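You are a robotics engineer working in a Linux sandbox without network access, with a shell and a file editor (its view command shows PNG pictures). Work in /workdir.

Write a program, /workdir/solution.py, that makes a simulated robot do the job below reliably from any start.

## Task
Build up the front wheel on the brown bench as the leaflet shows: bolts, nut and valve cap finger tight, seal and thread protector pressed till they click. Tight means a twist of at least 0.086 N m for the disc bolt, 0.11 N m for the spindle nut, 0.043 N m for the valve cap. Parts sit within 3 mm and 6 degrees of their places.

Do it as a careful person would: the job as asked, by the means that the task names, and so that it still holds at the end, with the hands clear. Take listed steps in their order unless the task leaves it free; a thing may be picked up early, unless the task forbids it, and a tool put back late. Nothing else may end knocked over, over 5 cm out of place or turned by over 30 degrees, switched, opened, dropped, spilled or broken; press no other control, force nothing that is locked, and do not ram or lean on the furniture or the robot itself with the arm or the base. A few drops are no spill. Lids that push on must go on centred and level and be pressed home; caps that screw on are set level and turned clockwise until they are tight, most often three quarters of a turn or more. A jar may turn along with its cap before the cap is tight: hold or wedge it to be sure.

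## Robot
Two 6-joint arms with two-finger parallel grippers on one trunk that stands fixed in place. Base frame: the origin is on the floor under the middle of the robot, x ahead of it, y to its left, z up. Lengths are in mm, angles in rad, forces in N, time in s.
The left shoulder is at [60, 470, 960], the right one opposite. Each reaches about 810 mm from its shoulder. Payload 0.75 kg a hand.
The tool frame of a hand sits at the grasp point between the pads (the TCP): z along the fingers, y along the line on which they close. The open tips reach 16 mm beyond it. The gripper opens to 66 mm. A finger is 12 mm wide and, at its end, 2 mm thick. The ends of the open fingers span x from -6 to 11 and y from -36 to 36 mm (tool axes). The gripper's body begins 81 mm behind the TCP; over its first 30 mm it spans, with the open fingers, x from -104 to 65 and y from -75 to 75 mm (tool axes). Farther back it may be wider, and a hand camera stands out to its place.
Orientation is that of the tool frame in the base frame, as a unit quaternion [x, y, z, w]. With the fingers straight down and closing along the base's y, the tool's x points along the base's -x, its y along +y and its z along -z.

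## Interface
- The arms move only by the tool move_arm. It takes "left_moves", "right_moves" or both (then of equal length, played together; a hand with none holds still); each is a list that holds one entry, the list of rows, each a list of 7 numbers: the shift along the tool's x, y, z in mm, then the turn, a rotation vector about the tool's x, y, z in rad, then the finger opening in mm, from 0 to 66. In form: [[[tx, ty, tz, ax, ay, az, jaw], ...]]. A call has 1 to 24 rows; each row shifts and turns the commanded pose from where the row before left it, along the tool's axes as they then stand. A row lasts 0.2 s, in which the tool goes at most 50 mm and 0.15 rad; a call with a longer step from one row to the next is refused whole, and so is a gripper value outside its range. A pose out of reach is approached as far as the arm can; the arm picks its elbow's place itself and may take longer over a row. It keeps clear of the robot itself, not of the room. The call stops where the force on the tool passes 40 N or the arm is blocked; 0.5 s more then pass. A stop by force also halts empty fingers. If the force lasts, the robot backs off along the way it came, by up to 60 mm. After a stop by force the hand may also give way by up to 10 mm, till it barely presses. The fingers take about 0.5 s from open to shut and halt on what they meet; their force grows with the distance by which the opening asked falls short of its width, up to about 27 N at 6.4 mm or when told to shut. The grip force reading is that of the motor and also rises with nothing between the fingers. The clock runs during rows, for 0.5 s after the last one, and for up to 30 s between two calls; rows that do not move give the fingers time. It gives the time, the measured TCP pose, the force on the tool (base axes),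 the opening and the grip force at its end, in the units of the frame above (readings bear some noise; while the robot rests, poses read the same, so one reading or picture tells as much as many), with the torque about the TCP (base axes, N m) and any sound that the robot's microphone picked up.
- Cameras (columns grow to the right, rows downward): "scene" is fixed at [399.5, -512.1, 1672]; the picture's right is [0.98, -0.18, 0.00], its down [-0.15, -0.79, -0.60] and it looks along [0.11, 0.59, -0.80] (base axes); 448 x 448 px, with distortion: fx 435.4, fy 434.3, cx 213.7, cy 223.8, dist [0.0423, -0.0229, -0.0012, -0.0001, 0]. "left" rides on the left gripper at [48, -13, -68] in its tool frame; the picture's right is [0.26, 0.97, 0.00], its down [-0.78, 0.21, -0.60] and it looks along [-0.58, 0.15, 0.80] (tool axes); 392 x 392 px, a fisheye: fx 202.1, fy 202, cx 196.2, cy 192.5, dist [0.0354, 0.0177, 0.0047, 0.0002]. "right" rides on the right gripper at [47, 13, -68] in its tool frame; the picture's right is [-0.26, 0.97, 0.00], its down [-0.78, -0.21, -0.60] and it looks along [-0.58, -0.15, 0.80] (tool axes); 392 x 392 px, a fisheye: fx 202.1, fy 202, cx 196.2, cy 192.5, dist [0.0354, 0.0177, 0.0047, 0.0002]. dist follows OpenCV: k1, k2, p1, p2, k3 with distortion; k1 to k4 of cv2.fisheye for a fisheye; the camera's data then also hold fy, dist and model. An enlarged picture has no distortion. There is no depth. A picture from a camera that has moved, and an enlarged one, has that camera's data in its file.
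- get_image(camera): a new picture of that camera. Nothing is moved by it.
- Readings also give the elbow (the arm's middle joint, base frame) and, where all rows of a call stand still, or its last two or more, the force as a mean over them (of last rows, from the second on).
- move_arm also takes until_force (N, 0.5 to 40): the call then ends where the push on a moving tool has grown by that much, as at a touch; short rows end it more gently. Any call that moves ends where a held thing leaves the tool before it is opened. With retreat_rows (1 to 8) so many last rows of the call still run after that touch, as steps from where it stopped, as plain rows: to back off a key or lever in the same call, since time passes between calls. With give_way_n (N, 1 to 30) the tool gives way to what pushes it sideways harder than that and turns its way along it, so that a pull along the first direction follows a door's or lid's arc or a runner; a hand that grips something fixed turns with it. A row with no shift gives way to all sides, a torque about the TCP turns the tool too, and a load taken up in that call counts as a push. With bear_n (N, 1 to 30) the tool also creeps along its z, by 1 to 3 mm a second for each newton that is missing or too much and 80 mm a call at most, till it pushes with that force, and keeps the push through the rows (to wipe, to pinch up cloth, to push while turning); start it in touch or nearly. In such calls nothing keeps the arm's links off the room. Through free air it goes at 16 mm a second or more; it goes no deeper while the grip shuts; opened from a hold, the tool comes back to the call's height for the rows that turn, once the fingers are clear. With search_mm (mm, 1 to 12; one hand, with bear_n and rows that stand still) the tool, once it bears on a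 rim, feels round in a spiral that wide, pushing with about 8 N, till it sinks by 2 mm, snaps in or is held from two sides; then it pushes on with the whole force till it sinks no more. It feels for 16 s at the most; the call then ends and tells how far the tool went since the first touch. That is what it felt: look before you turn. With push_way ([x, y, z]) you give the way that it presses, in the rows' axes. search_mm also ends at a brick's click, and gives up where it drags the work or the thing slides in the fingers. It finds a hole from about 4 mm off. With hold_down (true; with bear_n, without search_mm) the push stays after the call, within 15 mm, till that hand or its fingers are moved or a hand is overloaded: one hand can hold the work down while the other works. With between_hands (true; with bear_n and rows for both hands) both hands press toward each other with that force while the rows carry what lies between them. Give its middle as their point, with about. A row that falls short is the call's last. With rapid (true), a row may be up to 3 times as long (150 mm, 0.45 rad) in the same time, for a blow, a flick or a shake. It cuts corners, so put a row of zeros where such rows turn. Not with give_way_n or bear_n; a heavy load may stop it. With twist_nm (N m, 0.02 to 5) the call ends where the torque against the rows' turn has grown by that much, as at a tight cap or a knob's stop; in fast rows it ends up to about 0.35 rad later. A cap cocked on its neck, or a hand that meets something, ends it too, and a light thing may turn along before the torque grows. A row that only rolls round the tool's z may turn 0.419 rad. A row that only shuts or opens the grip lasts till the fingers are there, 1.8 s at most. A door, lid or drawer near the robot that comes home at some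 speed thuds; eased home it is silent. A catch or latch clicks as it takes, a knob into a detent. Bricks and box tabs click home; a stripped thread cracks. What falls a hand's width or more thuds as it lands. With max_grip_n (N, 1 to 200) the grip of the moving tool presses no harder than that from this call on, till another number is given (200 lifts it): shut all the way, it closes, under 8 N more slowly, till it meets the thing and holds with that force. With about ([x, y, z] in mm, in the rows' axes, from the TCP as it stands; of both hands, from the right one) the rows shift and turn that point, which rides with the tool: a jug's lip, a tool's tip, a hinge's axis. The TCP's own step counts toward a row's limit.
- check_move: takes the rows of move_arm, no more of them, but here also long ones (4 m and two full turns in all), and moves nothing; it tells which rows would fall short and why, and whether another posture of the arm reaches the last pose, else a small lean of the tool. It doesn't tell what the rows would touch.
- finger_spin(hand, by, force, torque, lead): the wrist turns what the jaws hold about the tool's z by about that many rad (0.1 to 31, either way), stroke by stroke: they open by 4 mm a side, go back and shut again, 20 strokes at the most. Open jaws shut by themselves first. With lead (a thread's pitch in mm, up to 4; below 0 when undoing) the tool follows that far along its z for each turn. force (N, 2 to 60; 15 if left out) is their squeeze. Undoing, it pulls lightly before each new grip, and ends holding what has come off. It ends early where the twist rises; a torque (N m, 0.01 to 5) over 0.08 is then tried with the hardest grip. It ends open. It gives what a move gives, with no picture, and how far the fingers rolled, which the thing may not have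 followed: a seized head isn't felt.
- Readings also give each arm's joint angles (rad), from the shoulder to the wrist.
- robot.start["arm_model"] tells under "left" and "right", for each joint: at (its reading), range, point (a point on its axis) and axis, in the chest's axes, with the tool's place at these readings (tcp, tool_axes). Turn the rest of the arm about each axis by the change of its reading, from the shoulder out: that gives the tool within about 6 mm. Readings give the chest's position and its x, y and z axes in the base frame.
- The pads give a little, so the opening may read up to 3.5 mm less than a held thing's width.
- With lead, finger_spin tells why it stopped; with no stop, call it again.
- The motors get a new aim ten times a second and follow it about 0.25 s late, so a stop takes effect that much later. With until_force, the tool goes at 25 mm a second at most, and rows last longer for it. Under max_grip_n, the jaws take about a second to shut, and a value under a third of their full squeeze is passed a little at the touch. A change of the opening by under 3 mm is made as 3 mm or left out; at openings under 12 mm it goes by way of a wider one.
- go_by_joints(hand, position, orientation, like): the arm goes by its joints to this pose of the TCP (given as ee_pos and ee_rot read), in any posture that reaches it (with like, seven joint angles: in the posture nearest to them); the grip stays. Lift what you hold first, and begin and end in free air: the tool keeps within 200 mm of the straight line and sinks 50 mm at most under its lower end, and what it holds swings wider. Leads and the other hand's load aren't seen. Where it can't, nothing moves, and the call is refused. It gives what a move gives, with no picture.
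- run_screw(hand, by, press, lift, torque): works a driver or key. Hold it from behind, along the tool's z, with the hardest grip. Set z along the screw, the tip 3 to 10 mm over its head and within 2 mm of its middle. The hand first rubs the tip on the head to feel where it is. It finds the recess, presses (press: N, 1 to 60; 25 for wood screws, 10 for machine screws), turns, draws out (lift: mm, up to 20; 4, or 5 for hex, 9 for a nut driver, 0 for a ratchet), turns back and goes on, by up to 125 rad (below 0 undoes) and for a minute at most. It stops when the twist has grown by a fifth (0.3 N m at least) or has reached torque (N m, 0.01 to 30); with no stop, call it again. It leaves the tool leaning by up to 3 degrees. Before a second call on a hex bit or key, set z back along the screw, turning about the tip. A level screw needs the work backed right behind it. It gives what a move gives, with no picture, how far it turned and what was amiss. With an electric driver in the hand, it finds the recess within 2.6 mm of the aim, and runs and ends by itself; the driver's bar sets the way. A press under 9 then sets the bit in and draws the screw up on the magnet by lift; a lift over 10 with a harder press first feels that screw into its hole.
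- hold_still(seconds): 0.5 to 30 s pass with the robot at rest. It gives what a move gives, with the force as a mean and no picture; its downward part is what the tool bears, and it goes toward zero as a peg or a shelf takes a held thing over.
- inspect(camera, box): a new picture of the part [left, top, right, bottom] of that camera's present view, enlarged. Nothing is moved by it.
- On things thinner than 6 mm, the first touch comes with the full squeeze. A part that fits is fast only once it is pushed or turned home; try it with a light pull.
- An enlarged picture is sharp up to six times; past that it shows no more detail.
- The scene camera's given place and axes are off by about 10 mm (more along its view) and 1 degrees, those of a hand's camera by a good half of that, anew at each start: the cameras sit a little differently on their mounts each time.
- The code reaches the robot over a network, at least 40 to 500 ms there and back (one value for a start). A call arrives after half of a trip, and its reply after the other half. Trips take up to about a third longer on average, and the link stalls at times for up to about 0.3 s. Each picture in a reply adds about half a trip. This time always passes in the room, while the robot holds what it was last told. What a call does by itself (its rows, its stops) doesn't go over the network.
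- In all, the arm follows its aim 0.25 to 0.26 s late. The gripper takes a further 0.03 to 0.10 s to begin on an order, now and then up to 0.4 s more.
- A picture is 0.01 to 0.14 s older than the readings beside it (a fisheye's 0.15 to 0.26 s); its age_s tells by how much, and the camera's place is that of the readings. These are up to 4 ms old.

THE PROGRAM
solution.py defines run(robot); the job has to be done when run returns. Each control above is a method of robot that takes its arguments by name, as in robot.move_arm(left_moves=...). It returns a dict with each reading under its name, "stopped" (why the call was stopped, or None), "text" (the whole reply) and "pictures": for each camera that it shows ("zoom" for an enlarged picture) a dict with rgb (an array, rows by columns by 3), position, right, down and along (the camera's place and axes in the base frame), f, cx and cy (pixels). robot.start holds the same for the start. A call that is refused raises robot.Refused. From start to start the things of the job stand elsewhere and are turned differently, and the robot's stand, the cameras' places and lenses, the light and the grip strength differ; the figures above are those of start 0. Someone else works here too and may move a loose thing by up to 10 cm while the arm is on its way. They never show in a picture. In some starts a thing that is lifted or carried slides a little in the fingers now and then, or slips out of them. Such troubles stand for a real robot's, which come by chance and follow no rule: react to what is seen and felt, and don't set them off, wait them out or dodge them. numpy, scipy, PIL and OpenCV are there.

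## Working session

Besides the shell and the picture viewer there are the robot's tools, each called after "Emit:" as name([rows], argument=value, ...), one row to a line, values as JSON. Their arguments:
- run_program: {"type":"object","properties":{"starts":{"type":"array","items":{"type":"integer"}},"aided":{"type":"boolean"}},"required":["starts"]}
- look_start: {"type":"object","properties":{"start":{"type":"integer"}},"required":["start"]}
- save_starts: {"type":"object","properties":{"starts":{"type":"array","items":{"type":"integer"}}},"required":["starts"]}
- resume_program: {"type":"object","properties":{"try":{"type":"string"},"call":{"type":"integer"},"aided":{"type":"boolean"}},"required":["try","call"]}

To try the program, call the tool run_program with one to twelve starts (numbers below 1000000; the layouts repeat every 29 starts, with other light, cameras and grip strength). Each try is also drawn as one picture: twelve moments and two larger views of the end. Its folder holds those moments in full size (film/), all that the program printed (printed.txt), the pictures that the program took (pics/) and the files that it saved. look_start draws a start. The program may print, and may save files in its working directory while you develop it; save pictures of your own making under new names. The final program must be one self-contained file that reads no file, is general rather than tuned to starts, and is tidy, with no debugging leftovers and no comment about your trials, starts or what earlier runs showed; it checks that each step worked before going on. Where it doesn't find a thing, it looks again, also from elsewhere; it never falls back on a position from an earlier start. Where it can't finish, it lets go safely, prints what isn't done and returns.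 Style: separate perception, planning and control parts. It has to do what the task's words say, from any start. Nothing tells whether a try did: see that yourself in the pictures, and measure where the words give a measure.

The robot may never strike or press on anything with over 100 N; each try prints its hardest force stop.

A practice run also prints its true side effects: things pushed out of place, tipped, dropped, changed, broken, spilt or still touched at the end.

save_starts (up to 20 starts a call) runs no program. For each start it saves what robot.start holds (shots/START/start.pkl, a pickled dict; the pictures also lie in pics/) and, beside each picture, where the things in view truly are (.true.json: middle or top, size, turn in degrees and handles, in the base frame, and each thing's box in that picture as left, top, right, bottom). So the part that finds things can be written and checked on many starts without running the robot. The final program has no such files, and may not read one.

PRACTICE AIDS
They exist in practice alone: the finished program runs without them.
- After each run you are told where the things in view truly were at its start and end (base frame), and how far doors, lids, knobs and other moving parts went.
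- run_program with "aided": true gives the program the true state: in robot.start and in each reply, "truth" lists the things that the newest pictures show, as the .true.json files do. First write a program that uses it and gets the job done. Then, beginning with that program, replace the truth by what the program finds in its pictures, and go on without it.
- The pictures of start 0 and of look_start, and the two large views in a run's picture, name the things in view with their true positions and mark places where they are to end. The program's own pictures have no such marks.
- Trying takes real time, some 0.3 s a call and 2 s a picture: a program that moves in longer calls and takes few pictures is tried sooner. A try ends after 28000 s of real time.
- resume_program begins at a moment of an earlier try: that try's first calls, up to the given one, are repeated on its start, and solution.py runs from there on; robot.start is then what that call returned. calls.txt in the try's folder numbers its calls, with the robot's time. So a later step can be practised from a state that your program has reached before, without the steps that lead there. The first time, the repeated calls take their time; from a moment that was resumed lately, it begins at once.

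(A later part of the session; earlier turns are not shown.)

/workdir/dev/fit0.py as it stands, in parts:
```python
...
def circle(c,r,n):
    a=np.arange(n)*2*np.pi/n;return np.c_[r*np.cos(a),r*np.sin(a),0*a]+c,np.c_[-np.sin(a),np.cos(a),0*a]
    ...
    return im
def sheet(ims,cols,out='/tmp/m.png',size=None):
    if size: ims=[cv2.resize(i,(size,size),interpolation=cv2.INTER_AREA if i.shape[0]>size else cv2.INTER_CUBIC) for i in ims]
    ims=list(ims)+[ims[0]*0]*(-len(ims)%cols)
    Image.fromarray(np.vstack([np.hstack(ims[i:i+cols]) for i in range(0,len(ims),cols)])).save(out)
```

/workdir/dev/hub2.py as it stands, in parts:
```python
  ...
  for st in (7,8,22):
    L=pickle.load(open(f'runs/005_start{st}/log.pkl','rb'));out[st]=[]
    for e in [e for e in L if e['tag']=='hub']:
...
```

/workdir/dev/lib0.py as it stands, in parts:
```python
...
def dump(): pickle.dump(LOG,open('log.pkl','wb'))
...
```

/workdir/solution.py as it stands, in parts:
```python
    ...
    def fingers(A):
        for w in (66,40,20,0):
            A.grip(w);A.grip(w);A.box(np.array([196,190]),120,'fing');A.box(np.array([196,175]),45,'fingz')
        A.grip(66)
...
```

```bash
cd /workdir; mkdir -p src; cat > src/a_geometry.py <<'E'
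"""Builds up the front wheel on the bench as its leaflet shows."""
from dataclasses import dataclass, field
from itertools import product

import cv2
import numpy as np
from scipy.spatial.transform import Rotation

# =====================================================================================
# Geometry (mm, rad; poses are 4 x 4 matrices)
# =====================================================================================

DEG = np.pi / 180
UP = np.array([0.0, 0.0, 1.0])


def rot_x(a):
    c, s = np.cos(a), np.sin(a)
    return np.array([[1, 0, 0], [0, c, -s], [0, s, c]])


def rot_y(a):
    c, s = np.cos(a), np.sin(a)
    return np.array([[c, 0, s], [0, 1, 0], [-s, 0, c]])


def rot_z(a):
    c, s = np.cos(a), np.sin(a)
    return np.array([[c, -s, 0], [s, c, 0], [0, 0, 1]])


def from_rotvec(v):
    return cv2.Rodrigues(np.array(v, float))[0]


def to_rotvec(rot):
    return Rotation.from_matrix(rot).as_rotvec()


def pose(rot=np.eye(3), at=(0, 0, 0)):
    out = np.eye(4)
    out[:3, :3], out[:3, 3] = rot, at
    return out


def inverse(frame):
    return pose(frame[:3, :3].T, -frame[:3, :3].T @ frame[:3, 3])


def apply(frame, points):
    return np.asarray(points, float) @ frame[:3, :3].T + frame[:3, 3]


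def shifted(frame, by):
    return pose(frame[:3, :3], frame[:3, 3] + by)


def turned(frame, rot, about):
    return pose(rot @ frame[:3, :3], about + rot @ (frame[:3, 3] - about))


def nudged(frame, twist):
    """The frame after a small shift and turn along its own axes."""
    return frame @ pose(from_rotvec(twist[3:]), twist[:3])


def twist_between(a, b):
    step = inverse(a) @ b
    return np.r_[step[:3, 3], to_rotvec(step[:3, :3])]


def adjoint(frame):
    """Carries a twist from the frame's own axes into those of its parent."""
    rot, out = frame[:3, :3], np.zeros((6, 6))
    out[:3, :3] = out[3:, 3:] = rot
    out[:3, 3:] = np.cross(frame[:3, 3], rot.T).T
    return out


def length(v):
    return np.linalg.norm(v, axis=-1)


def unit(v):
    return v / (length(v)[..., None] + 1e-12)


def heading(v):
    return np.arctan2(v[1], v[0])


def level(angle):
    """Level unit vectors with these headings."""
    return np.stack([np.cos(angle), np.sin(angle), np.zeros_like(angle, float)], -1)


def wrap(angle, period=2 * np.pi):
    return (angle + period / 2) % period - period / 2


def tilt_of(frame):
    return np.arccos(np.clip(frame[2, 2], -1, 1))


def tool_axes(yaw, lean=0.0):
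    """Fingers down, closing level, their tips leaning toward the heading yaw."""
    return rot_z(yaw) @ rot_y(np.pi - lean)


class Linkage:
    """Kinematics of one arm: waist, shoulder, elbow and a ball wrist."""
    UPPER = np.array([59.55, 0.0, 300.0])
    FOREARM = 300.0
    HAND = 199.8
    CRANK = np.arctan2(UPPER[0], UPPER[2])

    def __init__(self, shoulder):
        self.shoulder = np.array(shoulder, float)

    def frames(self, q):
        """The tool's pose, and a point on each joint's axis with that axis."""
        waist = rot_z(q[0])
        upper = waist @ rot_y(q[1])
        fore = upper @ rot_y(q[2] - np.pi / 2)
        rolled = fore @ rot_x(q[3])
        bent = rolled @ rot_y(q[4])
        elbow = self.shoulder + upper @ self.UPPER
        wrist = elbow + fore[:, 0] * self.FOREARM
        tool = pose(bent @ rot_x(q[5]) @ rot_y(np.pi / 2), wrist + bent[:, 0] * self.HAND)
        points = np.array([self.shoulder, self.shoulder, elbow, wrist, wrist, wrist])
        axes = np.array([UP, upper[:, 1], fore[:, 1], fore[:, 0], rolled[:, 1], bent[:, 0]])
        return tool, points, axes

    def tool(self, q):
        return self.frames(q)[0]

    def jacobian(self, q, at):
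        _, points, axes = self.frames(q)
        return np.vstack([np.cross(axes, at - points).T, axes.T])

    def wrist(self, tool):
        """The wrist's place as seen from the shoulder."""
        return tool[:3, 3] - tool[:3, 2] * self.HAND - self.shoulder

    def joints(self, tool):
        a, b, w = length(self.UPPER), self.FOREARM, self.wrist(tool)
        bend = np.arccos(np.clip((w @ w - a * a - b * b) / (2 * a * b), -1, 1))
        waist = heading(w)
        lift = (np.arctan2(length(w[:2]), w[2]) - self.CRANK
                - np.arctan2(b * np.sin(bend), a + b * np.cos(bend)))
        fore = rot_z(waist) @ rot_y(lift + bend + self.CRANK - np.pi / 2)
        m = fore.T @ tool[:3, :3] @ rot_y(-np.pi / 2)
        return np.array([waist, lift, bend + self.CRANK, np.arctan2(m[1, 0], -m[2, 0]),
                         np.arccos(np.clip(m[0, 0], -1, 1)), np.arctan2(m[0, 1], m[0, 2])])


E
cat > src/c_vision.py <<'E'
# =====================================================================================
# Perception: pictures, and fitting the known shapes to their edges
# =====================================================================================

class Picture:
    """A picture with its lens. `camera` is the best known pose, `reported` the robot's own."""

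    def __init__(self, data):
        self.data, self.rgb = data, data["rgb"]
        u, _, v = np.linalg.svd(np.c_[data["right"], data["down"], data["along"]])
        self.reported = self.camera = pose(u @ v, data["position"])
        self.size = self.rgb.shape[1]
        self.tone = cv2.GaussianBlur(16 * np.sqrt(self.rgb.astype(np.float32) + 5), (0, 0), 0.8)
        self.free = np.zeros(self.rgb.shape[:2], np.float32)
        self.free[2:-2, 2:-2] = 1

    def lens(self, points):
        """Pixels of points that are given in the camera's own axes."""
        d = self.data
        xy = points[..., :2] / np.maximum(points[..., 2:], 1e-3)
        if d.get("model") == "fisheye":
            angle = np.arctan2(length(points[..., :2]), points[..., 2])[..., None]
            xy = unit(points[..., :2]) * angle * np.polyval([*d["dist"][::-1], 1], angle ** 2)
        elif "dist" in d:
            k1, k2, _, _, k3 = d["dist"]
            xy = xy * np.polyval([k3, k2, k1, 1], np.minimum(length(xy) ** 2, 1))[..., None]
        return xy * [d["f"], d.get("fy", d["f"])] + [d["cx"], d["cy"]]

    def pixels(self, points):
        return self.lens(apply(inverse(self.camera), points))

    def at_height(self, pixel, z):
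        """Where the ray through a pixel of an enlarged picture meets the level z."""
        d = self.data
        ray = self.camera[:3, :3] @ [pixel[0] - d["cx"], pixel[1] - d["cy"], d["f"]]
        return self.camera[:3, 3] + ray * (z - self.camera[2, 3]) / ray[2]

    def scale_at(self, point):
        """Pixels to the mm."""
        return self.data["f"] / max(apply(inverse(self.camera), point)[2], 1.0)

    def hide(self, points, margin=2):
        """Leaves out what the hull of these points covers."""
        hull = cv2.convexHull(np.clip(self.pixels(points), -9000, 9000).astype(np.int32))
        cv2.fillConvexPoly(self.free, hull, 0)
        cv2.polylines(self.free, [hull], True, 0, 2 * margin + 1)

    @staticmethod
    def sample(layer, pixels):
        flat = np.clip(pixels, -9, 9000).astype(np.float32).reshape(-1, pixels.shape[-2], 2)
        out = [cv2.remap(layer, flat[i:i + 30000], None, cv2.INTER_LINEAR,
                         borderMode=cv2.BORDER_REPLICATE) for i in range(0, len(flat), 30000)]
        return np.concatenate(out).reshape(pixels.shape[:-1] + layer.shape[2:])

    def contrast(self, pixels, normals, gap=1.0):
        """Size of the step in colour across each of these edge points."""
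        step = (self.sample(self.tone, pixels + gap * normals)
                - self.sample(self.tone, pixels - gap * normals))
        return colour_step(step) * self.sample(self.free, pixels)

    def colour(self, points):
        """Median colour at those of the points that are in view, or None."""
        pixels = self.pixels(points)
        seen = self.sample(self.free, pixels) > 0.5
        if seen.mean() < 0.25:
            return None
        return np.median(self.sample(self.rgb, pixels)[seen], axis=0)


def colour_step(step):
    """Size of a difference in tone, with a change of hue counting more than one of shade."""
    grey = step.mean(-1)
    return np.sqrt(grey ** 2 + 3 * ((step - grey[..., None]) ** 2).mean(-1))


@dataclass
class Shape:
    """The edges by which a thing is known, in its own frame, and what may hide them."""
    edges: np.ndarray = field(default_factory=lambda: np.zeros((0, 6)))
    walls: tuple = ()
    solids: tuple = ()

    def __add__(self, other):
        return Shape(np.vstack([self.edges, other.edges]), self.walls + other.walls,
                     self.solids + other.solids)

    def seen_from(self, eye):
        """Points and directions of the edges and outlines that show from there."""
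        edges = [self.edges]
        for x, y, radius, low, high in self.walls:
            toward = eye[:2] - [x, y]
            spread = np.arccos(min(radius / length(toward), 1))
            for side in (-spread, spread):
                foot = radius * level(heading(toward) + side) + [x, y, 0]
                edges.append(line(foot + low * UP, foot + high * UP).edges)
        edges = np.vstack(edges)
        points, sight = edges[:, :3], eye - edges[:, :3]
        shown = np.ones(len(edges), bool)
        for x, y, radius, low, high in self.solids:
            ends = np.sort((np.array([low + 0.2, high - 0.2]) - points[:, 2:])
                           / (sight[:, 2:] + 1e-9)).clip(0, 1)
            to_axis = [x, y] - points[:, :2]
            t = ((to_axis * sight[:, :2]).sum(1) / (length(sight[:, :2]) ** 2 + 1e-9))
            gap = length(to_axis - t.clip(ends[:, 0], ends[:, 1])[:, None] * sight[:, :2])
            shown &= (gap > radius - 0.15) | (ends[:, 0] == ends[:, 1])
        return edges[shown, :3], edges[shown, 3:]


def line(a, b, spacing=1.5):
    a, b = np.array(a, float), np.array(b, float)
    count = max(2, int(length(b - a) / spacing))
    t = (np.arange(count)[:, None] + 1) / (count + 1)
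    return Shape(np.hstack([a + t * (b - a), np.tile(unit(b - a), (count, 1))]))


def ring(radius, z, at=(0, 0), count=None):
    angles = np.linspace(0, 2 * np.pi, count or int(16 + 2 * radius), endpoint=False)
    return Shape(np.hstack([radius * level(angles) + [at[0], at[1], z], level(angles + np.pi / 2)]))


def polygon(corners, spacing=1.5):
    return sum((line(a, b, spacing) for a, b in zip(corners, np.roll(corners, -1, 0))), Shape())


def hexagon(across, z):
    """Its flats face along y."""
    return polygon(across / np.sqrt(3) * level(np.arange(6) * 60 * DEG) + z * UP, 1.2)


def solid(radius, low, high, at=(0, 0)):
    return Shape(solids=((at[0], at[1], radius, low, high),))


def wall(radius, low, high, at=(0, 0)):
    return Shape(walls=((at[0], at[1], radius, low, high),)) + solid(radius, low, high, at)


@dataclass
class Fit:
    """A shape matched in a picture: its pose, the same from the camera, and how sure it is."""
    pose: np.ndarray
    from_camera: np.ndarray
    information: np.ndarray
    support: float
    in_view: float

    def good(self, support=0.6, in_view=0.4):
        return self.support >= support and self.in_view >= in_view


def outline(picture, shape, from_camera):
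    """The shape's points that face the camera, their pixels and the edges' normals there."""
    points, along = shape.seen_from(inverse(from_camera)[:3, 3])
    pixels = picture.lens(apply(from_camera, points))
    tangents = unit(picture.lens(apply(from_camera, points + 0.05 * along)) - pixels)
    return points, pixels, tangents[:, ::-1] * [1, -1]


def nearest_edges(picture, pixels, normals, reach):
    """For each point the distance to the likeliest edge along its normal, and a weight."""
    half = np.ceil(2.5 * reach) + 2
    offsets = np.arange(-half, half + 0.1, 0.5)
    probes = pixels[:, None] + offsets[:, None] * normals[:, None]
    tones = picture.sample(picture.tone, probes)
    slope = colour_step(tones[:, 2:] - tones[:, :-2])
    before, here, after, offsets = slope[:, :-2], slope[:, 1:-1], slope[:, 2:], offsets[2:-2]
    peaks = (here > before) & (here >= after) & (here > 2.5)
    peaks &= picture.sample(picture.free, probes)[:, 2:-2] > 0.99
    score = peaks * np.minimum(here, 25) * np.exp(-0.5 * (offsets / reach) ** 2)
    best = np.arange(len(pixels)), score.argmax(1)
    bend = np.minimum(before[best] - 2 * here[best] + after[best], -1e-6)
    found = score[best] > 0
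    distance = offsets[best[1]] + 0.25 * (before[best] - after[best]) / bend
    return np.where(found, distance, 0), found * np.minimum(here[best] / 10, 1)


def fit_shape(picture, shape, guess, slack, reaches=(3, 2, 2, 1.5, 1, 1)):
    """Moves the shape from a guess onto the picture's edges; slack is the guess's spread."""
    start = from_camera = inverse(picture.camera) @ guess
    prior = np.diag(1 / np.square(slack))
    for reach in reaches:
        points, pixels, normals = outline(picture, shape, from_camera)
        free = picture.sample(picture.free, pixels) > 0.5 if len(points) else np.zeros(1, bool)
        if free.sum() < 8:
            return Fit(guess, start, np.zeros((6, 6)), 0.0, 0.0)
        points, pixels, normals = points[free], pixels[free], normals[free]
        distance, weight = nearest_edges(picture, pixels, normals, reach)
        pull = np.stack([((picture.lens(apply(from_camera, points + 0.01 * axis)) - pixels)
                          * normals).sum(1) / 0.01 for axis in np.eye(3)], 1)
        slopes = np.hstack([pull, np.cross(points, pull)])
        step, drift = np.zeros(6), twist_between(start, from_camera)
        for _ in range(4):
            trust = weight / (1 + ((distance - slopes @ step) / (0.5 * reach)) ** 2) / reach ** 2
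            information = slopes.T @ (slopes * trust[:, None])
            step = np.linalg.solve(information + prior,
                                   slopes.T @ (trust * distance) - prior @ drift)
        from_camera = nudged(from_camera, step)
    found = picture.camera @ from_camera
    limit = max(0.8, 0.25 * picture.scale_at(found[:3, 3]))
    on_edge = (weight > 0.3) & (np.abs(distance - slopes @ step) < limit)
    return Fit(found, from_camera, information, on_edge.mean(), free.mean())


def sweep_shape(picture, shape, guesses, reach, gap=1.5, keep=1):
    """Slides each guess level by up to reach mm; gives the poses that lie best on edges."""
    found = []
    for guess in guesses:
        points, pixels, normals = outline(picture, shape, inverse(picture.camera) @ guess)
        if not len(points):
            continue
        thin = slice(None, None, max(1, len(points) // 70))
        middle = apply(guess, [0, 0, np.median(points[:, 2])])
        half = min(reach * picture.scale_at(middle), picture.size / 2)
        steps = np.arange(-np.ceil(half / gap), np.ceil(half / gap) + 1) * gap
        shifts = np.stack(np.meshgrid(steps, steps), -1).reshape(-1, 2)
        shifts = shifts[length(shifts) <= half + gap]
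        contrast = picture.contrast(pixels[thin] + shifts[:, None], normals[thin], gap)
        score = (contrast / (contrast + 15)).mean(1)
        for _ in range(keep):
            best = score.argmax()
            place = picture.at_height(picture.pixels(middle) + shifts[best], middle[2])
            found.append((score[best], shifted(guess, place - middle)))
            score[length(shifts - shifts[best]) < 4 * gap] = 0
    return [guess for _, guess in sorted(found, key=lambda item: -item[0])]


def search_shape(picture, shape, guesses, reach, slack, tries=4, gap=2.0):
    """The best fit of a shape within reach mm of any of the guesses."""
    starts = sweep_shape(picture, shape, guesses, reach, gap, keep=2)[:tries] or guesses[:1]
    fits = [fit_shape(picture, shape, start, slack) for start in starts]
    return max(fits, key=lambda fit: fit.support * min(fit.in_view, 0.6))


E
cat > src/d_calib.py <<'E'
# =====================================================================================
# Perception: calibration of the arms and their cameras on the things they see
# =====================================================================================

@dataclass
class Sighting:
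    side: str
    joints: np.ndarray
    landmark: object
    from_camera: np.ndarray
    information: np.ndarray


class Calibration:
    """Offsets of the joints' readings, the cameras' mounts and the landmarks, solved together.

    For each arm the unknowns are six joint offsets, the twist of its camera on the mount and the
    give of four joints under the arm's weight. A sighting without landmark is of the fingers.
    """
    SPREAD = np.r_[np.array([0.7, 0.7, 0.8, 2, 2, 2]) * DEG, 5, 5, 8, np.full(3, 0.7 * DEG),
                   np.array([0.03, 0.05, 0.2, 0.15]) * DEG]
    EXPECTED = np.r_[np.zeros(12), np.array([0, 0, -0.25, -0.13]) * DEG]
    JITTER = np.diag(np.r_[np.full(3, 0.2), np.full(3, 0.08 * DEG)] ** 2)

    def __init__(self, linkages, mounts):
        self.linkages, self.mounts = linkages, mounts
        self.errors = {side: self.EXPECTED.copy() for side in linkages}
        self.landmarks, self.priors, self.sightings = {}, {}, []

    def weight_torques(self, side, q):
        """What the arm's own weight asks of the four joints after the waist, in N m."""
        tool, points, axes = self.linkages[side].frames(q)
        centres = np.array([0.3 * points[1] + 0.7 * points[2], 0.4 * points[2] + 0.6 * points[3],
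                            points[3] + 85 * tool[:3, 2] - 8 * tool[:3, 0]])
        borne = np.array([[8, 7.5, 10], [0, 7.5, 10], [0, 0, 10], [0, 0, 10]]) / 1000
        moments = borne @ centres - borne.sum(1)[:, None] * points[1:5]
        return axes[1:5, 1] * moments[:, 0] - axes[1:5, 0] * moments[:, 1]

    def offsets(self, side, q):
        errors = self.errors[side]
        return errors[:6] + np.r_[0, errors[12:] * self.weight_torques(side, q), 0]

    def true_tool(self, side, q):
        return self.linkages[side].tool(q + self.offsets(side, q))

    def joints_for(self, side, tool):
        """The readings of the joints at which the tool truly has this pose."""
        q = self.linkages[side].joints(tool)
        return q - self.offsets(side, q)

    def mount(self, side):
        return nudged(self.mounts[side], self.errors[side][6:12])

    def joints_at(self, side, picture):
        return self.linkages[side].joints(picture.reported @ inverse(self.mounts[side]))

    def new_landmark(self, guess, spread):
        key = len(self.landmarks)
        self.landmarks[key], self.priors[key] = guess, (guess, np.array(spread, float))
        return key

    def add(self, side, picture, landmark, fit):
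        information = fit.information
        if landmark is not None:
            information = information @ np.linalg.inv(np.eye(6) + self.JITTER @ information)
        self.sightings.append(Sighting(side, self.joints_at(side, picture), landmark,
                                       fit.from_camera, information))
        for _ in range(3):
            self.improve()

    def misfit(self, sighting):
        """The twist from a landmark to where it was seen, and its slopes by the arm's errors."""
        side, q = sighting.side, sighting.joints
        slopes = np.zeros((6, len(self.SPREAD)))
        slopes[:, 6:12] = adjoint(inverse(sighting.from_camera))
        seen = self.mount(side) @ sighting.from_camera
        if sighting.landmark is None:
            return twist_between(np.eye(4), seen), slopes
        seen = self.true_tool(side, q) @ seen
        own_axes = np.kron(np.eye(2), seen[:3, :3].T)
        slopes[:, :6] = own_axes @ self.linkages[side].jacobian(q, seen[:3, 3])
        slopes[:, 12:] = slopes[:, 1:5] * self.weight_torques(side, q)
        return twist_between(self.landmarks[sighting.landmark], seen), slopes

    def improve(self):
        """One Gauss-Newton step in which sightings that disagree count for less."""
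        n = len(self.SPREAD)
        columns = {side: np.arange(n) + n * i for i, side in enumerate(self.errors)}
        columns.update({key: np.arange(6) + 2 * n + 6 * key for key in self.landmarks})
        spread = np.concatenate([self.SPREAD] * 2 + [s for _, s in self.priors.values()])
        drift = np.concatenate([e - self.EXPECTED for e in self.errors.values()]
                               + [twist_between(self.priors[key][0], now)
                                  for key, now in self.landmarks.items()])
        terms = []
        for sighting in self.sightings:
            misfit, slopes = self.misfit(sighting)
            used = columns[sighting.side]
            if sighting.landmark is not None:
                used = np.r_[used, columns[sighting.landmark]]
                slopes = np.hstack([slopes, -np.eye(6)])
            terms.append((used, misfit, slopes, sighting.information))
        step = None
        for _ in range(3):
            normal, pull = np.diag(spread ** -2), drift / spread ** 2
            for used, misfit, slopes, information in terms:
                left = np.zeros(6) if step is None else misfit + slopes @ step[used]
                weighted = slopes.T @ information / (1 + left @ information @ left / 25)
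                normal[np.ix_(used, used)] += weighted @ slopes
                pull[used] += weighted @ misfit
            step = -np.linalg.solve(normal, pull)
        for side in self.errors:
            self.errors[side] += step[columns[side]]
        for key in self.landmarks:
            self.landmarks[key] = nudged(self.landmarks[key], step[columns[key]])


E
cat > dev/core.py <<'E'
import os
os.environ.setdefault('OMP_NUM_THREADS','1');os.environ.setdefault('OPENBLAS_NUM_THREADS','1')
import glob, pickle, time, sys, json
for _f in sorted(glob.glob('/workdir/src/*.py')): exec(compile(open(_f).read(),_f,'exec'))
from PIL import Image
np.set_printoptions(precision=2,suppress=True,linewidth=200)
def sheet(ims,cols,out='/tmp/m.png',size=None):
    if size: ims=[cv2.resize(i,(size,size),interpolation=cv2.INTER_AREA if i.shape[0]>size else cv2.INTER_CUBIC) for i in ims]
    ims=list(ims)+[ims[0]*0]*(-len(ims)%cols)
    Image.fromarray(np.vstack([np.hstack(ims[i:i+cols]) for i in range(0,len(ims),cols)])).save(out)
def draw(pic,items=(),s=2,text=''):
    im=cv2.resize(pic.rgb,None,fx=s,fy=s,interpolation=cv2.INTER_CUBIC)
    for k,(shape,P) in enumerate(items):
        _,uv,_=outline(pic,shape,inverse(pic.camera)@P)
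        if not len(uv): continue
        fr=pic.sample(pic.free,uv)
        for p,f in zip(np.clip((uv+.5)*s-.5,-99,5000),fr): cv2.circle(im,(int(p[0]*16),int(p[1]*16)),12,[(0,255,0),(0,200,255),(255,0,255)][k%3] if f>.5 else (255,0,0),-1,cv2.LINE_AA,4)
    cv2.putText(im,text,(4,13*s),0,.45*s,(255,255,0),s)
    return im
def load(run): return pickle.load(open(glob.glob(f'/workdir/runs/{run}')[-1]+'/log.pkl','rb'))
LINK={'left':Linkage([60,470,960]),'right':Linkage([60,-470,960])}
MOUNT0={'left':pose(from_rotvec([-0.5434,-0.4183,1.2642]),[48.3,-12.4,-70.2]),'right':pose(from_rotvec([-0.4478,-0.5824,1.7592]),[48,12.6,-67.5])}
def show_err(c,side):
    e=c.errors[side];return f"dq {e[:6]/DEG} mount {e[6:9]} {e[9:12]/DEG} sag {e[12:]/DEG}"
def truth0(st):
    d={}
    for c in ['scene','left','right']:
        for t in json.load(open(f'/workdir/shots/{st%29}/pics/000_{c}.true.json'))['things']: d[(t['name'],tuple(t['centre']))]=t
    return list(d.values())
E
cat > dev/cal1.py <<'E'
from core import *
HOLES=[(28,28),(-28,28),(-28,-28),(28,-28)]
HUB=sum((ring(3.55,0,h,14) for h in HOLES),ring(50,0,count=80)+ring(5,45,count=24)+wall(6,8,44)+solid(6,-20,8)+solid(28.5,0,4))
P={'long distance tube':ring(9.2,60)+ring(6.5,60)+wall(9.25,0,60)+ring(9.25,0),'ball bearing':ring(18.3,12)+ring(6.4,12)+ring(16,12)+ring(9,12),
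'short collar':ring(10.3,21.5)+ring(6.5,21.5)+wall(10.5,0,21.5),'spindle washer':ring(12.7,16.5)+ring(6.5,16.5),'dust seal':ring(18.3,7.5)+ring(11,7.5),'spindle nut':hexagon(19,10)+ring(6.3,10),'disc bolt':hexagon(12,30)}
CAL={}
if __name__=='__main__':
 ims=[]
 for st,hub in ((8,[555,230,865]),(0,[705,180,865])):
    L=load(f'006_start{st}');c=Calibration(LINK,MOUNT0);k=c.new_landmark(pose(at=hub),[30,30,.3,.001,.001,.001])
    t0=time.time()
    for e in [e for e in L if e['tag']=='hub']:
        pic=Picture(e['p']);pic.camera=c.true_tool('left',c.joints_at('left',pic))@c.mount('left')
        n=len(c.sightings);G=c.landmarks[k]
        f=search_shape(pic,HUB,[G] if n>2 else [nudged(G,[0,0,z,0,0,a]) for z in(-12,0,12) for a in (-.05,0,.05)],25 if n<3 else 6,[10,10,10,.05,.05,.05])
        d=twist_between(G,f.pose);print('%.2f'%f.support,d[:3],end=';')
        if f.good():c.add('left',pic,k,f)
    print('\n',time.time()-t0,show_err(c,'left'),c.landmarks[k][:3,3],np.std([c.misfit(s)[0]/[1,1,1,DEG,DEG,DEG] for s in c.sightings],0))
    tr={t['name']:t for t in truth0(st)};ks={}
    for e in [e for e in L if e['tag'] in P]:
        t=tr[e['tag']];pic=Picture(e['p']);pic.camera=c.true_tool('right',c.joints_at('right',pic))@c.mount('right')
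        G=pose(rot_z(t['yaw']*DEG+np.pi/2),[*t['centre'][:2],740])
        if e['tag'] not in ks: ks[e['tag']]=c.new_landmark(G,[.4,.4,.4,.001,.001,.02])
        f=search_shape(pic,P[e['tag']],[G],22,[10,10,6,.02,.02,.1]);d=twist_between(G,f.pose);print(e['tag'][-4:],'%.2f'%f.support,d[:3],end=';')
        if f.good(.5):c.add('right',pic,ks[e['tag']],f)
        im=draw(pic,[(P[e['tag']],f.pose)],3);u=(pic.pixels(apply(f.pose,[0,0,t['foot_top_z'][1]-742]))*3).astype(int).clip(220,950)
        ims.append(im[u[1]-220:u[1]+220,u[0]-220:u[0]+220])
    print('\n',show_err(c,'right'));CAL[st]=c.errors
 pickle.dump(CAL,open('/workdir/dev/cal.pkl','wb'))
 sheet(ims[28:35]+ims[5:6],4,size=340)
E
cd dev; python3 cal1.py
```

```text
0.93 [  5.83 -11.15  -1.97];0.91 [-1.1  12.56 -2.05];0.88 [-0.54  1.67  0.17];0.87 [ 0.29 -0.23 -0.  ];0.92 [-0.12 -0.63 -0.2 ];0.91 [ 0.02 -0.03  0.64];0.91 [ 0.24 -0.09  0.12];0.90 [-0.18 -0.21 -0.11];0.75 [ 0.06 -0.16  0.05];0.91 [0.09 0.15 0.07];0.88 [ 0.28 -0.    0.06];0.94 [ 0.06 -0.15 -0.03];0.94 [-0.22  0.24 -0.12];0.89 [ 0.45  0.15 -0.57];
 1.6218109130859375 dq [-0.68 -0.02  0.29  2.19 -0.54 -1.81] mount [ -1.73  -3.66 -11.79] [-0.58 -0.03 -0.24] sag [-0.01  0.   -0.16 -0.19] [555.68 231.31 864.98] [0.15 0.09 0.17 0.03 0.05 0.03]
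tube 0.86 [-0.39  2.36  0.32];ring 0.58 [ 6.63  8.09 -7.95];llar 0.88 [  1.52  12.33 -11.32];sher 0.63 [-4.68 -6.2   5.63];seal 0.81 [3.22 5.27 0.16];bolt 0.60 [-0.84  1.8  -1.43]; nut 1.00 [ 0.51  1.56 -0.65];tube 0.76 [-0.86  0.28  2.99];ring 0.78 [-6.54  6.49 -9.99];llar 0.71 [-1.17 -0.71 -2.86];sher 0.63 [-1.53  0.23  6.61];seal 0.39 [-1.58 -1.12 -4.09];bolt 0.67 [ 1.89  0.02 -0.32]; nut 1.00 [-0.31 -0.17  0.83];tube 0.49 [ 0.22 -0.12  7.07];ring 0.78 [-5.06  5.3  -6.51];llar 0.73 [-1.13 -0.9  -3.64];sher 0.63 [-1.21 -2.33  4.78];seal 0.74 [ 0.53 -1.33 -2.82];bolt 0.67 [0.19 0.5  2.31]; nut 1.00 [-0.77  0.9   0.86];
 dq [ 1.03  0.21 -0.17 -1.28 -0.63  1.8 ] mount [ 0.53  2.12 -6.62] [ 0.13 -0.07  0.04] sag [ 0.02 -0.02  0.06 -0.19]
0.85 [-9.11  1.87 -0.44];0.77 [4.86 9.16 1.8 ];0.83 [-0.17 -0.36 -0.1 ];0.44 [ 0.09  0.25 -0.6 ];0.49 [ 0.19 -0.11 -0.38];0.75 [-0.27  0.12  0.2 ];0.41 [-0.02  0.14 -0.07];0.84 [0.1  0.42 0.68];0.80 [-0.14 -0.06 -0.21];0.82 [-0.15  0.1   0.11];0.49 [-0.66  0.11 -0.1 ];0.85 [ 0.23 -0.16 -0.53];0.81 [0.01 0.05 0.28];0.81 [-0.06 -0.35 -0.16];
 1.1221177577972412 dq [-0.55  0.49 -0.35  2.02  0.54  2.78] mount [-0.03 -1.16  6.38] [-0.05 -0.58 -0.16] sag [-0.03  0.02 -0.16 -0.06] [704.68 182.09 865.04] [0.09 0.13 0.18 0.05 0.09 0.05]
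tube 0.87 [-1.68 -1.31 -1.95];ring 0.77 [ 0.47 13.96 -2.53];llar 0.75 [ 2.26 -4.75 -2.3 ];sher 0.80 [-3.76 -5.    4.53];seal 0.76 [ 0.08 -7.01  1.27];bolt 0.37 [ 7.13 -6.04  0.46]; nut 1.00 [-0.99 -2.5   1.48];tube 0.84 [-0.64 -4.08  4.69];ring 0.76 [ 5.86 -0.84 -5.82];llar 0.65 [-0.38 -1.5  -1.81];sher 0.79 [-4.29 -6.52  6.48];seal 0.71 [0.59 0.4  1.58];bolt 0.57 [ 2.23  1.34 -2.  ]; nut 0.99 [-0.97 -1.07  2.36];tube 0.84 [0.42 1.64 4.4 ];ring 0.74 [ 4.69  0.74 -8.22];llar 0.68 [ 1.69 -1.06 -2.32];sher 0.56 [-1.75 -1.59  6.76];seal 0.70 [-0.9  -0.37 -1.81];bolt 0.23 [-8.43  8.37 -1.39]; nut 0.99 [ 0.1  -1.66  2.94];
 dq [ 0.36  0.66 -0.79 -0.68  0.18 -0.83] mount [ 2.57 -0.92 -9.44] [-0.06  0.03 -0.12] sag [-0.    0.01 -0.12 -0.2 ]
```

View /tmp/m.png

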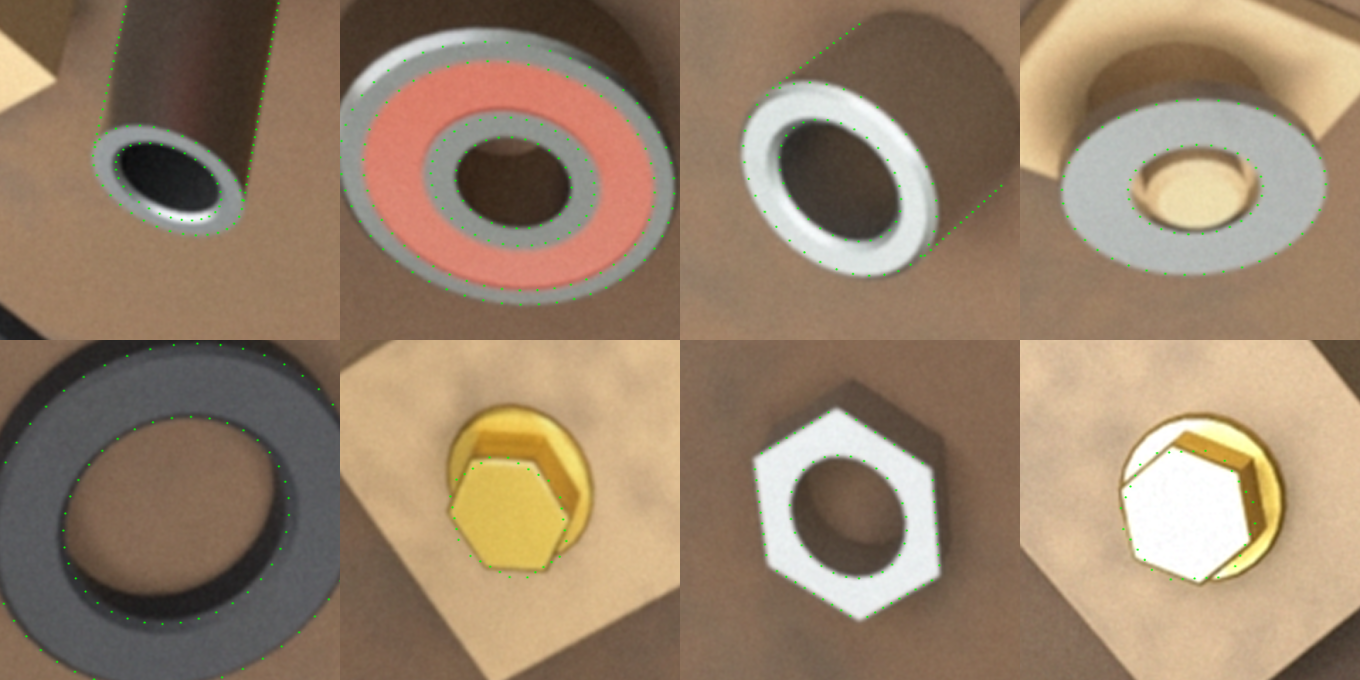

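```bash
cd /workdir/dev; python3 - <<'E'
import re
s=open('../src/d_calib.py').read()
s=s.replace("""            information = information @ np.linalg.inv(np.eye(6) + self.JITTER @ information)
""","""            depth = np.r_[inverse(fit.from_camera)[:3, 3], 0, 0, 0] * size_doubt
            doubt = self.JITTER + np.outer(depth, depth)
            information = information @ np.linalg.inv(np.eye(6) + doubt @ information)
""").replace("def add(self, side, picture, landmark, fit):","def add(self, side, picture, landmark, fit, size_doubt=0.0):")
open('../src/d_calib.py','w').write(s)
E
cat > fing1.py <<'E'
from core import *
from scipy.optimize import least_squares
CAL=pickle.load(open('cal.pkl','rb'))
D=[]
for st in (8,0):
    c=Calibration(LINK,MOUNT0);c.errors=CAL[st]
    for e in load(f'006_start{st}'):
        if e['tag'] in('fing','fingz') and e['h']=='left':
            p=Picture(e['p']);p.camera=c.mount('left');D.append((p,e['r']['left_gripper_width'],e['tag']))
print([d[1] for d in D])
def tri(obs):
    s=least_squares(lambda X:np.ravel([D[i][0].pixels(np.array([X[0],sg*(D[i][1]/2+X[1]),X[2]]))-uv for i,sg,uv in obs]),[6,0,16]);print(s.x,s.fun);return s.x
A=tri([(0,-1,(122,145)),(0,1,(282,183)),(5,-1,(541-392,134)),(5,1,(694-392,172))])
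B=tri([(0,-1,(121,169)),(0,1,(272,205)),(5,1,(669-392,234))])
C=tri([(0,-1,(117,144)),(0,1,(286,184)),(5,-1,(530-392,131)),(5,1,(705-392,175))])
E
python3 fing1.py
```

```text
[66.1, 66.1, 40.0, 40.0, 19.9, 19.9, 0.0, 0.0, 66.1, 66.1, 40.0, 40.0, 20.0, 20.0, 0.0, 0.0]
[ 8.9  -0.05 14.59] [ 0.41 -1.11 -0.8  -1.06 -0.05  0.97  0.6  -0.22]
[ 1.34 -1.3  10.53] [ 0.44 -2.21  0.93 -3.97 -0.46  1.91]
[ 9.11  1.36 14.18] [ 1.44 -1.05 -1.23 -1.2  -0.15  1.33  1.14 -0.43]
```

```bash
cd /workdir/dev; cat >> fing1.py <<'E'
def verts(g):
    A=g[0:3];B=g[3:6];C=g[6:9]
    return A,B,C,np.r_[g[9:11],-15],np.r_[g[11:13],-15],np.r_[g[13:15],-10]
def segs(g,w):
    A,B,C,A2,B2,C2=verts(g);out=[]
    for sg in(-1,1):
        f=lambda X:np.array([X[0],sg*(w/2+X[1]),X[2]])
        inner=sg*(-15)<w/2
        for a,b,n in [(A,C,3),(C,C2,20),(A,A2,20)]+([(A,B,10),(B,B2,20)] if inner else []):
            t=(np.arange(n)[:,None]+1)/(n+1);out.append(np.hstack([f(a)+t*(f(b)-f(a)),np.tile(unit(f(b)-f(a)),(n,1))]))
    return np.vstack(out)
g=np.r_[8.9,0,14.6,-2,-.5,14.6,9,1.4,14.4,13,0,-6,0,13,14];g0=g.copy()
for reach in (12,10,8,6,5,4,3,2,2,1,1,1):
    obs=[]
    for p,w,tag in D:
        if w<10: continue
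        E=segs(g,w);uv=p.pixels(E[:,:3]);n=unit(p.pixels(E[:,:3]+.05*E[:,3:])-uv)[:,::-1]*[1,-1]
        d,wt=nearest_edges(p,uv,n,reach*(2 if tag=='fingz' else 1));obs.append((p,w,uv+d[:,None]*n,n,wt))
    s=least_squares(lambda g:np.concatenate([((p.pixels(segs(g,w)[:,:3])-uv)*n).sum(1)*np.sqrt(wt) for p,w,uv,n,wt in obs]+[(g-g0)*.1]),g,loss='cauchy',f_scale=reach/2);g=s.x
print(np.array(verts(g)),np.median(np.abs(s.fun)))
sheet([draw(D[i][0],[(Shape(segs(g,D[i][1])),np.eye(4))]) for i in (0,3,5,8,11,13)],3,size=450)
E
python3 fing1.py | tail -7
```

```text
[ 9.11  1.36 14.18] [ 1.44 -1.05 -1.23 -1.2  -0.15  1.33  1.14 -0.43]
[[  8.58  -0.14  15.27]
 [ -1.77  -0.16  15.52]
 [  8.11   1.47  16.36]
 [ 19.84   0.81 -15.  ]
 [-12.84   2.91 -15.  ]
 [ 13.29  13.29 -10.  ]] 0.13880486443101306
```

View /tmp/m.png

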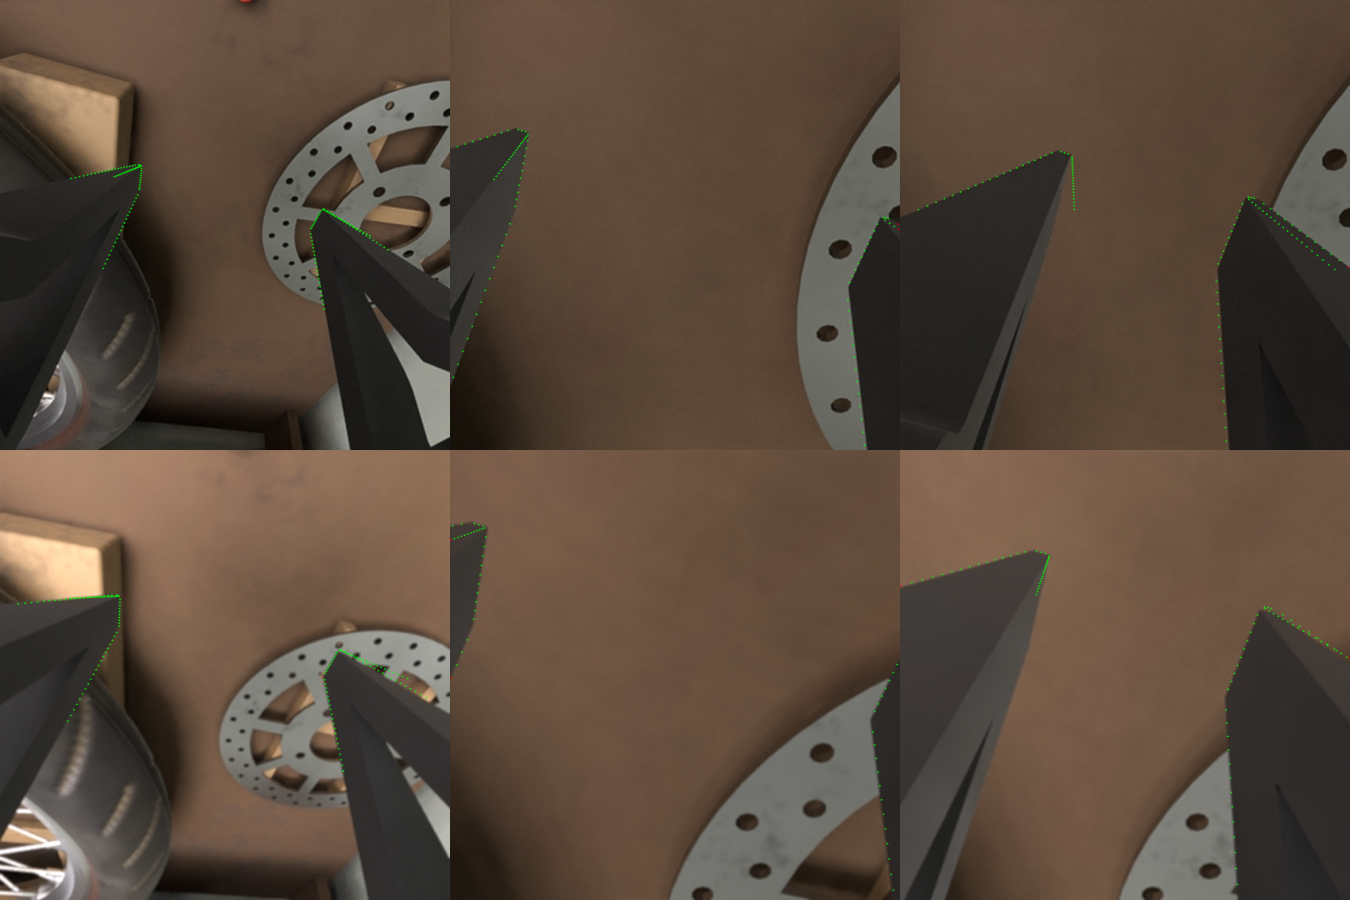

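```bash
cd /workdir
cd dev; cat > cal2.py <<'E'
from cal1 import *
FV=np.array([[8.58,-.14,15.27],[-1.77,-.16,15.52],[8.11,1.47,16.36],[19.84,.81,-15],[-12.84,2.91,-15],[13.29,13.29,-10]])
def fingers(w):
    out=Shape()
    for sg in(-1,1):
        v=(FV+[0,w/2,0])*[1,sg,1]
        for a,b in((0,1),(2,5),(0,3),(1,4)): out+=line(v[a],v[b])
    return out
def fit_fingers(c,side,pic,w):
    keep=pic.camera;pic.camera=c.mount(side)
    f=search_shape(pic,fingers(w),[pose(at=d*unit(np.array([0,0,15])-pic.camera[:3,3])) for d in range(-20,21,2)],16,[8,8,8,.012,.012,.012])
    pic.camera=keep;return f
if __name__=='__main__':
 prof={}
 for st,hub in ((8,[555,230,865]),(0,[705,180,865])):
    L=load(f'006_start{st}');c=Calibration(LINK,MOUNT0);k=c.new_landmark(pose(at=hub),[.3,.3,.3,.001,.001,.001])
    for e in L:
        if e['tag']=='fing' and e['r'][e['h']+'_gripper_width']>60:
            t0=time.time();pic=Picture(e['p']);f=fit_fingers(c,e['h'],pic,66);print(e['h'],f.support,time.time()-t0);c.add(e['h'],pic,None,f);print(show_err(c,e['h']))
    for n,e in enumerate([e for e in L if e['tag']=='hub']):
        pic=Picture(e['p']);pic.camera=c.true_tool('left',c.joints_at('left',pic))@c.mount('left');G=c.landmarks[k]
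        f=search_shape(pic,HUB,[G] if n>2 else [nudged(G,[0,0,z,0,0,a]) for z in(-12,0,12) for a in (-.05,0,.05)],25 if n<3 else 6,[10,10,10,.05,.05,.05])
        if f.good():c.add('left',pic,k,f,.001)
    print(show_err(c,'left'),c.landmarks[k][:3,3],np.std([c.misfit(s)[0]/[1,1,1,DEG,DEG,DEG] for s in c.sightings[2:]],0))
    tr={t['name']:t for t in truth0(st)};ks={};pics=[]
    for e in [e for e in L if e['tag'] in P]:
        t=tr[e['tag']];pic=Picture(e['p']);pic.camera=c.true_tool('right',c.joints_at('right',pic))@c.mount('right')
        G=pose(rot_z(t['yaw']*DEG+np.pi/2),[*t['centre'][:2],740])
        if e['tag'] not in ks: ks[e['tag']]=c.new_landmark(G,[.4,.4,.6,.001,.001,.02])
        f=search_shape(pic,P[e['tag']],[G],22,[10,10,6,.02,.02,.1])
        if f.good(.5):c.add('right',pic,ks[e['tag']],f,.03);pics.append((e['tag'],pic,f))
    print(show_err(c,'right'),{n[-5:]:twist_between(c.priors[k][0],c.landmarks[k])[:3] for n,k in ks.items()});CAL[st]=c.errors
    for n,pic,f in pics:
        pic.camera=c.true_tool('right',c.joints_at('right',pic))@c.mount('right');z=P[n].edges[0,2]
        ctr=pic.at_height(pic.lens(apply(f.from_camera,[0,0,z])),740+z);print((ctr-apply(c.landmarks[ks[n]],[0,0,z]))[:2],end='')
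        r=np.arange(3,21,.1);v=pic.sample(pic.tone,pic.pixels(ctr+r[None,:,None]*level(np.arange(60)*6*DEG)[:,None]))
        prof.setdefault(n,[]).append(colour_step(np.gradient(v,axis=1)).mean(0))
    print()
 for n,p in prof.items():
    p=np.mean(p,0);print(n,[(round(float(r[i]),1),round(float(p[i]),1)) for i in range(1,len(r)-1) if p[i]>p[i-1] and p[i]>=p[i+1] and p[i]>1])
 pickle.dump(CAL,open('/workdir/dev/cal.pkl','wb'))
E
python3 cal2.py
```

```text
left 0.7611940298507462 0.5953166484832764
dq [0. 0. 0. 0. 0. 0.] mount [ -1.76  -3.19 -11.46] [-0.29 -0.04 -0.19] sag [ 0.    0.   -0.25 -0.13]
right 0.6865671641791045 0.5343444347381592
dq [0. 0. 0. 0. 0. 0.] mount [ 1.51  2.03 -5.83] [ 0.43 -0.07 -0.25] sag [ 0.    0.   -0.25 -0.13]
dq [-0.81 -0.04  0.29  2.19 -0.55 -1.86] mount [ -1.83  -3.6  -11.66] [-0.57 -0.02 -0.24] sag [-0.    0.01 -0.14 -0.16] [555.15 230.11 864.96] [0.16 0.1  0.16 0.04 0.05 0.03]
dq [ 0.87 -0.2  -0.06 -1.1  -0.69  1.93] mount [ 1.6   2.11 -5.82] [ 0.48 -0.14 -0.29] sag [ 0.01  0.    0.09 -0.14] {' tube': array([-0.41, -0.11,  0.01]), 'aring': array([-0.22,  0.36,  0.59]), 'ollar': array([-0.41, -0.25, -1.12]), 'asher': array([-0.66, -0.38,  0.43]), ' seal': array([-0.03, -0.45, -0.37]), ' bolt': array([0.25, 0.69, 0.45]), 'e nut': array([-0.07,  0.49,  0.06])}
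[ 0.47 -0.63][ 0.33 -0.25][-0.12  0.38][0.41 0.17][0.16 0.42][0.23 0.17][ 0.48 -0.43][0.14 0.12][0.15 0.17][-0.84 -0.07][-0.13 -0.33][ 0.42 -0.21][-0.22  0.07][0.35 0.06][-0.19  0.76][0.19 0.42][-0.4  -0.48][-0.06  0.4 ][0.12 0.43]
left 0.7761194029850746 0.5304930210113525
dq [0. 0. 0. 0. 0. 0.] mount [-1.03 -1.43  6.72] [-0.02  0.12 -0.48] sag [ 0.    0.   -0.25 -0.13]
right 0.7238805970149254 0.5171191692352295
dq [0. 0. 0. 0. 0. 0.] mount [ 2.35 -1.68 -7.49] [ 0.01 -0.06  0.52] sag [ 0.    0.   -0.25 -0.13]
dq [-0.71  0.63 -0.5   2.03  0.52  3.19] mount [-0.45 -1.41  6.68] [-0.02 -0.23 -0.55] sag [-0.03  0.02 -0.23 -0.08] [704.81 180.14 864.98] [0.1  0.12 0.21 0.05 0.09 0.06]
dq [ 0.36 -0.07 -0.47 -0.64  0.02 -1.41] mount [ 2.7  -1.56 -7.79] [ 0.01 -0.28  0.45] sag [0.02 0.03 0.13 0.01] {' tube': array([ 0.72, -0.24, -0.34]), 'aring': array([ 0.25, -0.05,  0.95]), 'ollar': array([-0.02, -0.32, -0.  ]), 'asher': array([-0.06, -0.7 ,  0.1 ]), ' seal': array([-0.07,  0.16, -0.05]), ' bolt': array([ 0.99,  0.77, -0.88]), 'e nut': array([ 0.13, -0.38, -0.24])}
[-0.01  0.29][0.16 0.56][-0.02  0.23][0.6  0.31][-0.18  0.11][-3.3  8.7][ 0.04 -0.31][0.47 0.18][ 0.63 -0.33][-0.32 -0.52][0.41 0.39][ 0.11 -0.23][ 0.21 -0.18][-0.13  0.08][-0.01  0.01][ 0.39 -0.09][0.01 0.09][ 0.15 -0.18][0.05 0.2 ][-0.02 -0.03]
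long distance tube [(7.0, 8.0), (9.5, 7.5)]
ball bearing [(6.1, 10.4), (9.5, 5.6), (15.5, 5.6), (17.7, 5.2), (19.1, 3.3)]
short collar [(6.4, 10.2), (10.1, 7.8)]
spindle washer [(4.9, 3.7), (5.5, 3.0), (6.4, 9.1), (13.1, 9.0)]
dust seal [(7.7, 1.1), (10.9, 3.5), (18.3, 3.9)]
disc bolt [(5.8, 6.1), (7.7, 2.3), (8.7, 1.8), (9.3, 1.8), (15.9, 1.1)]
spindle nut [(6.2, 13.9), (9.8, 7.3)]
```

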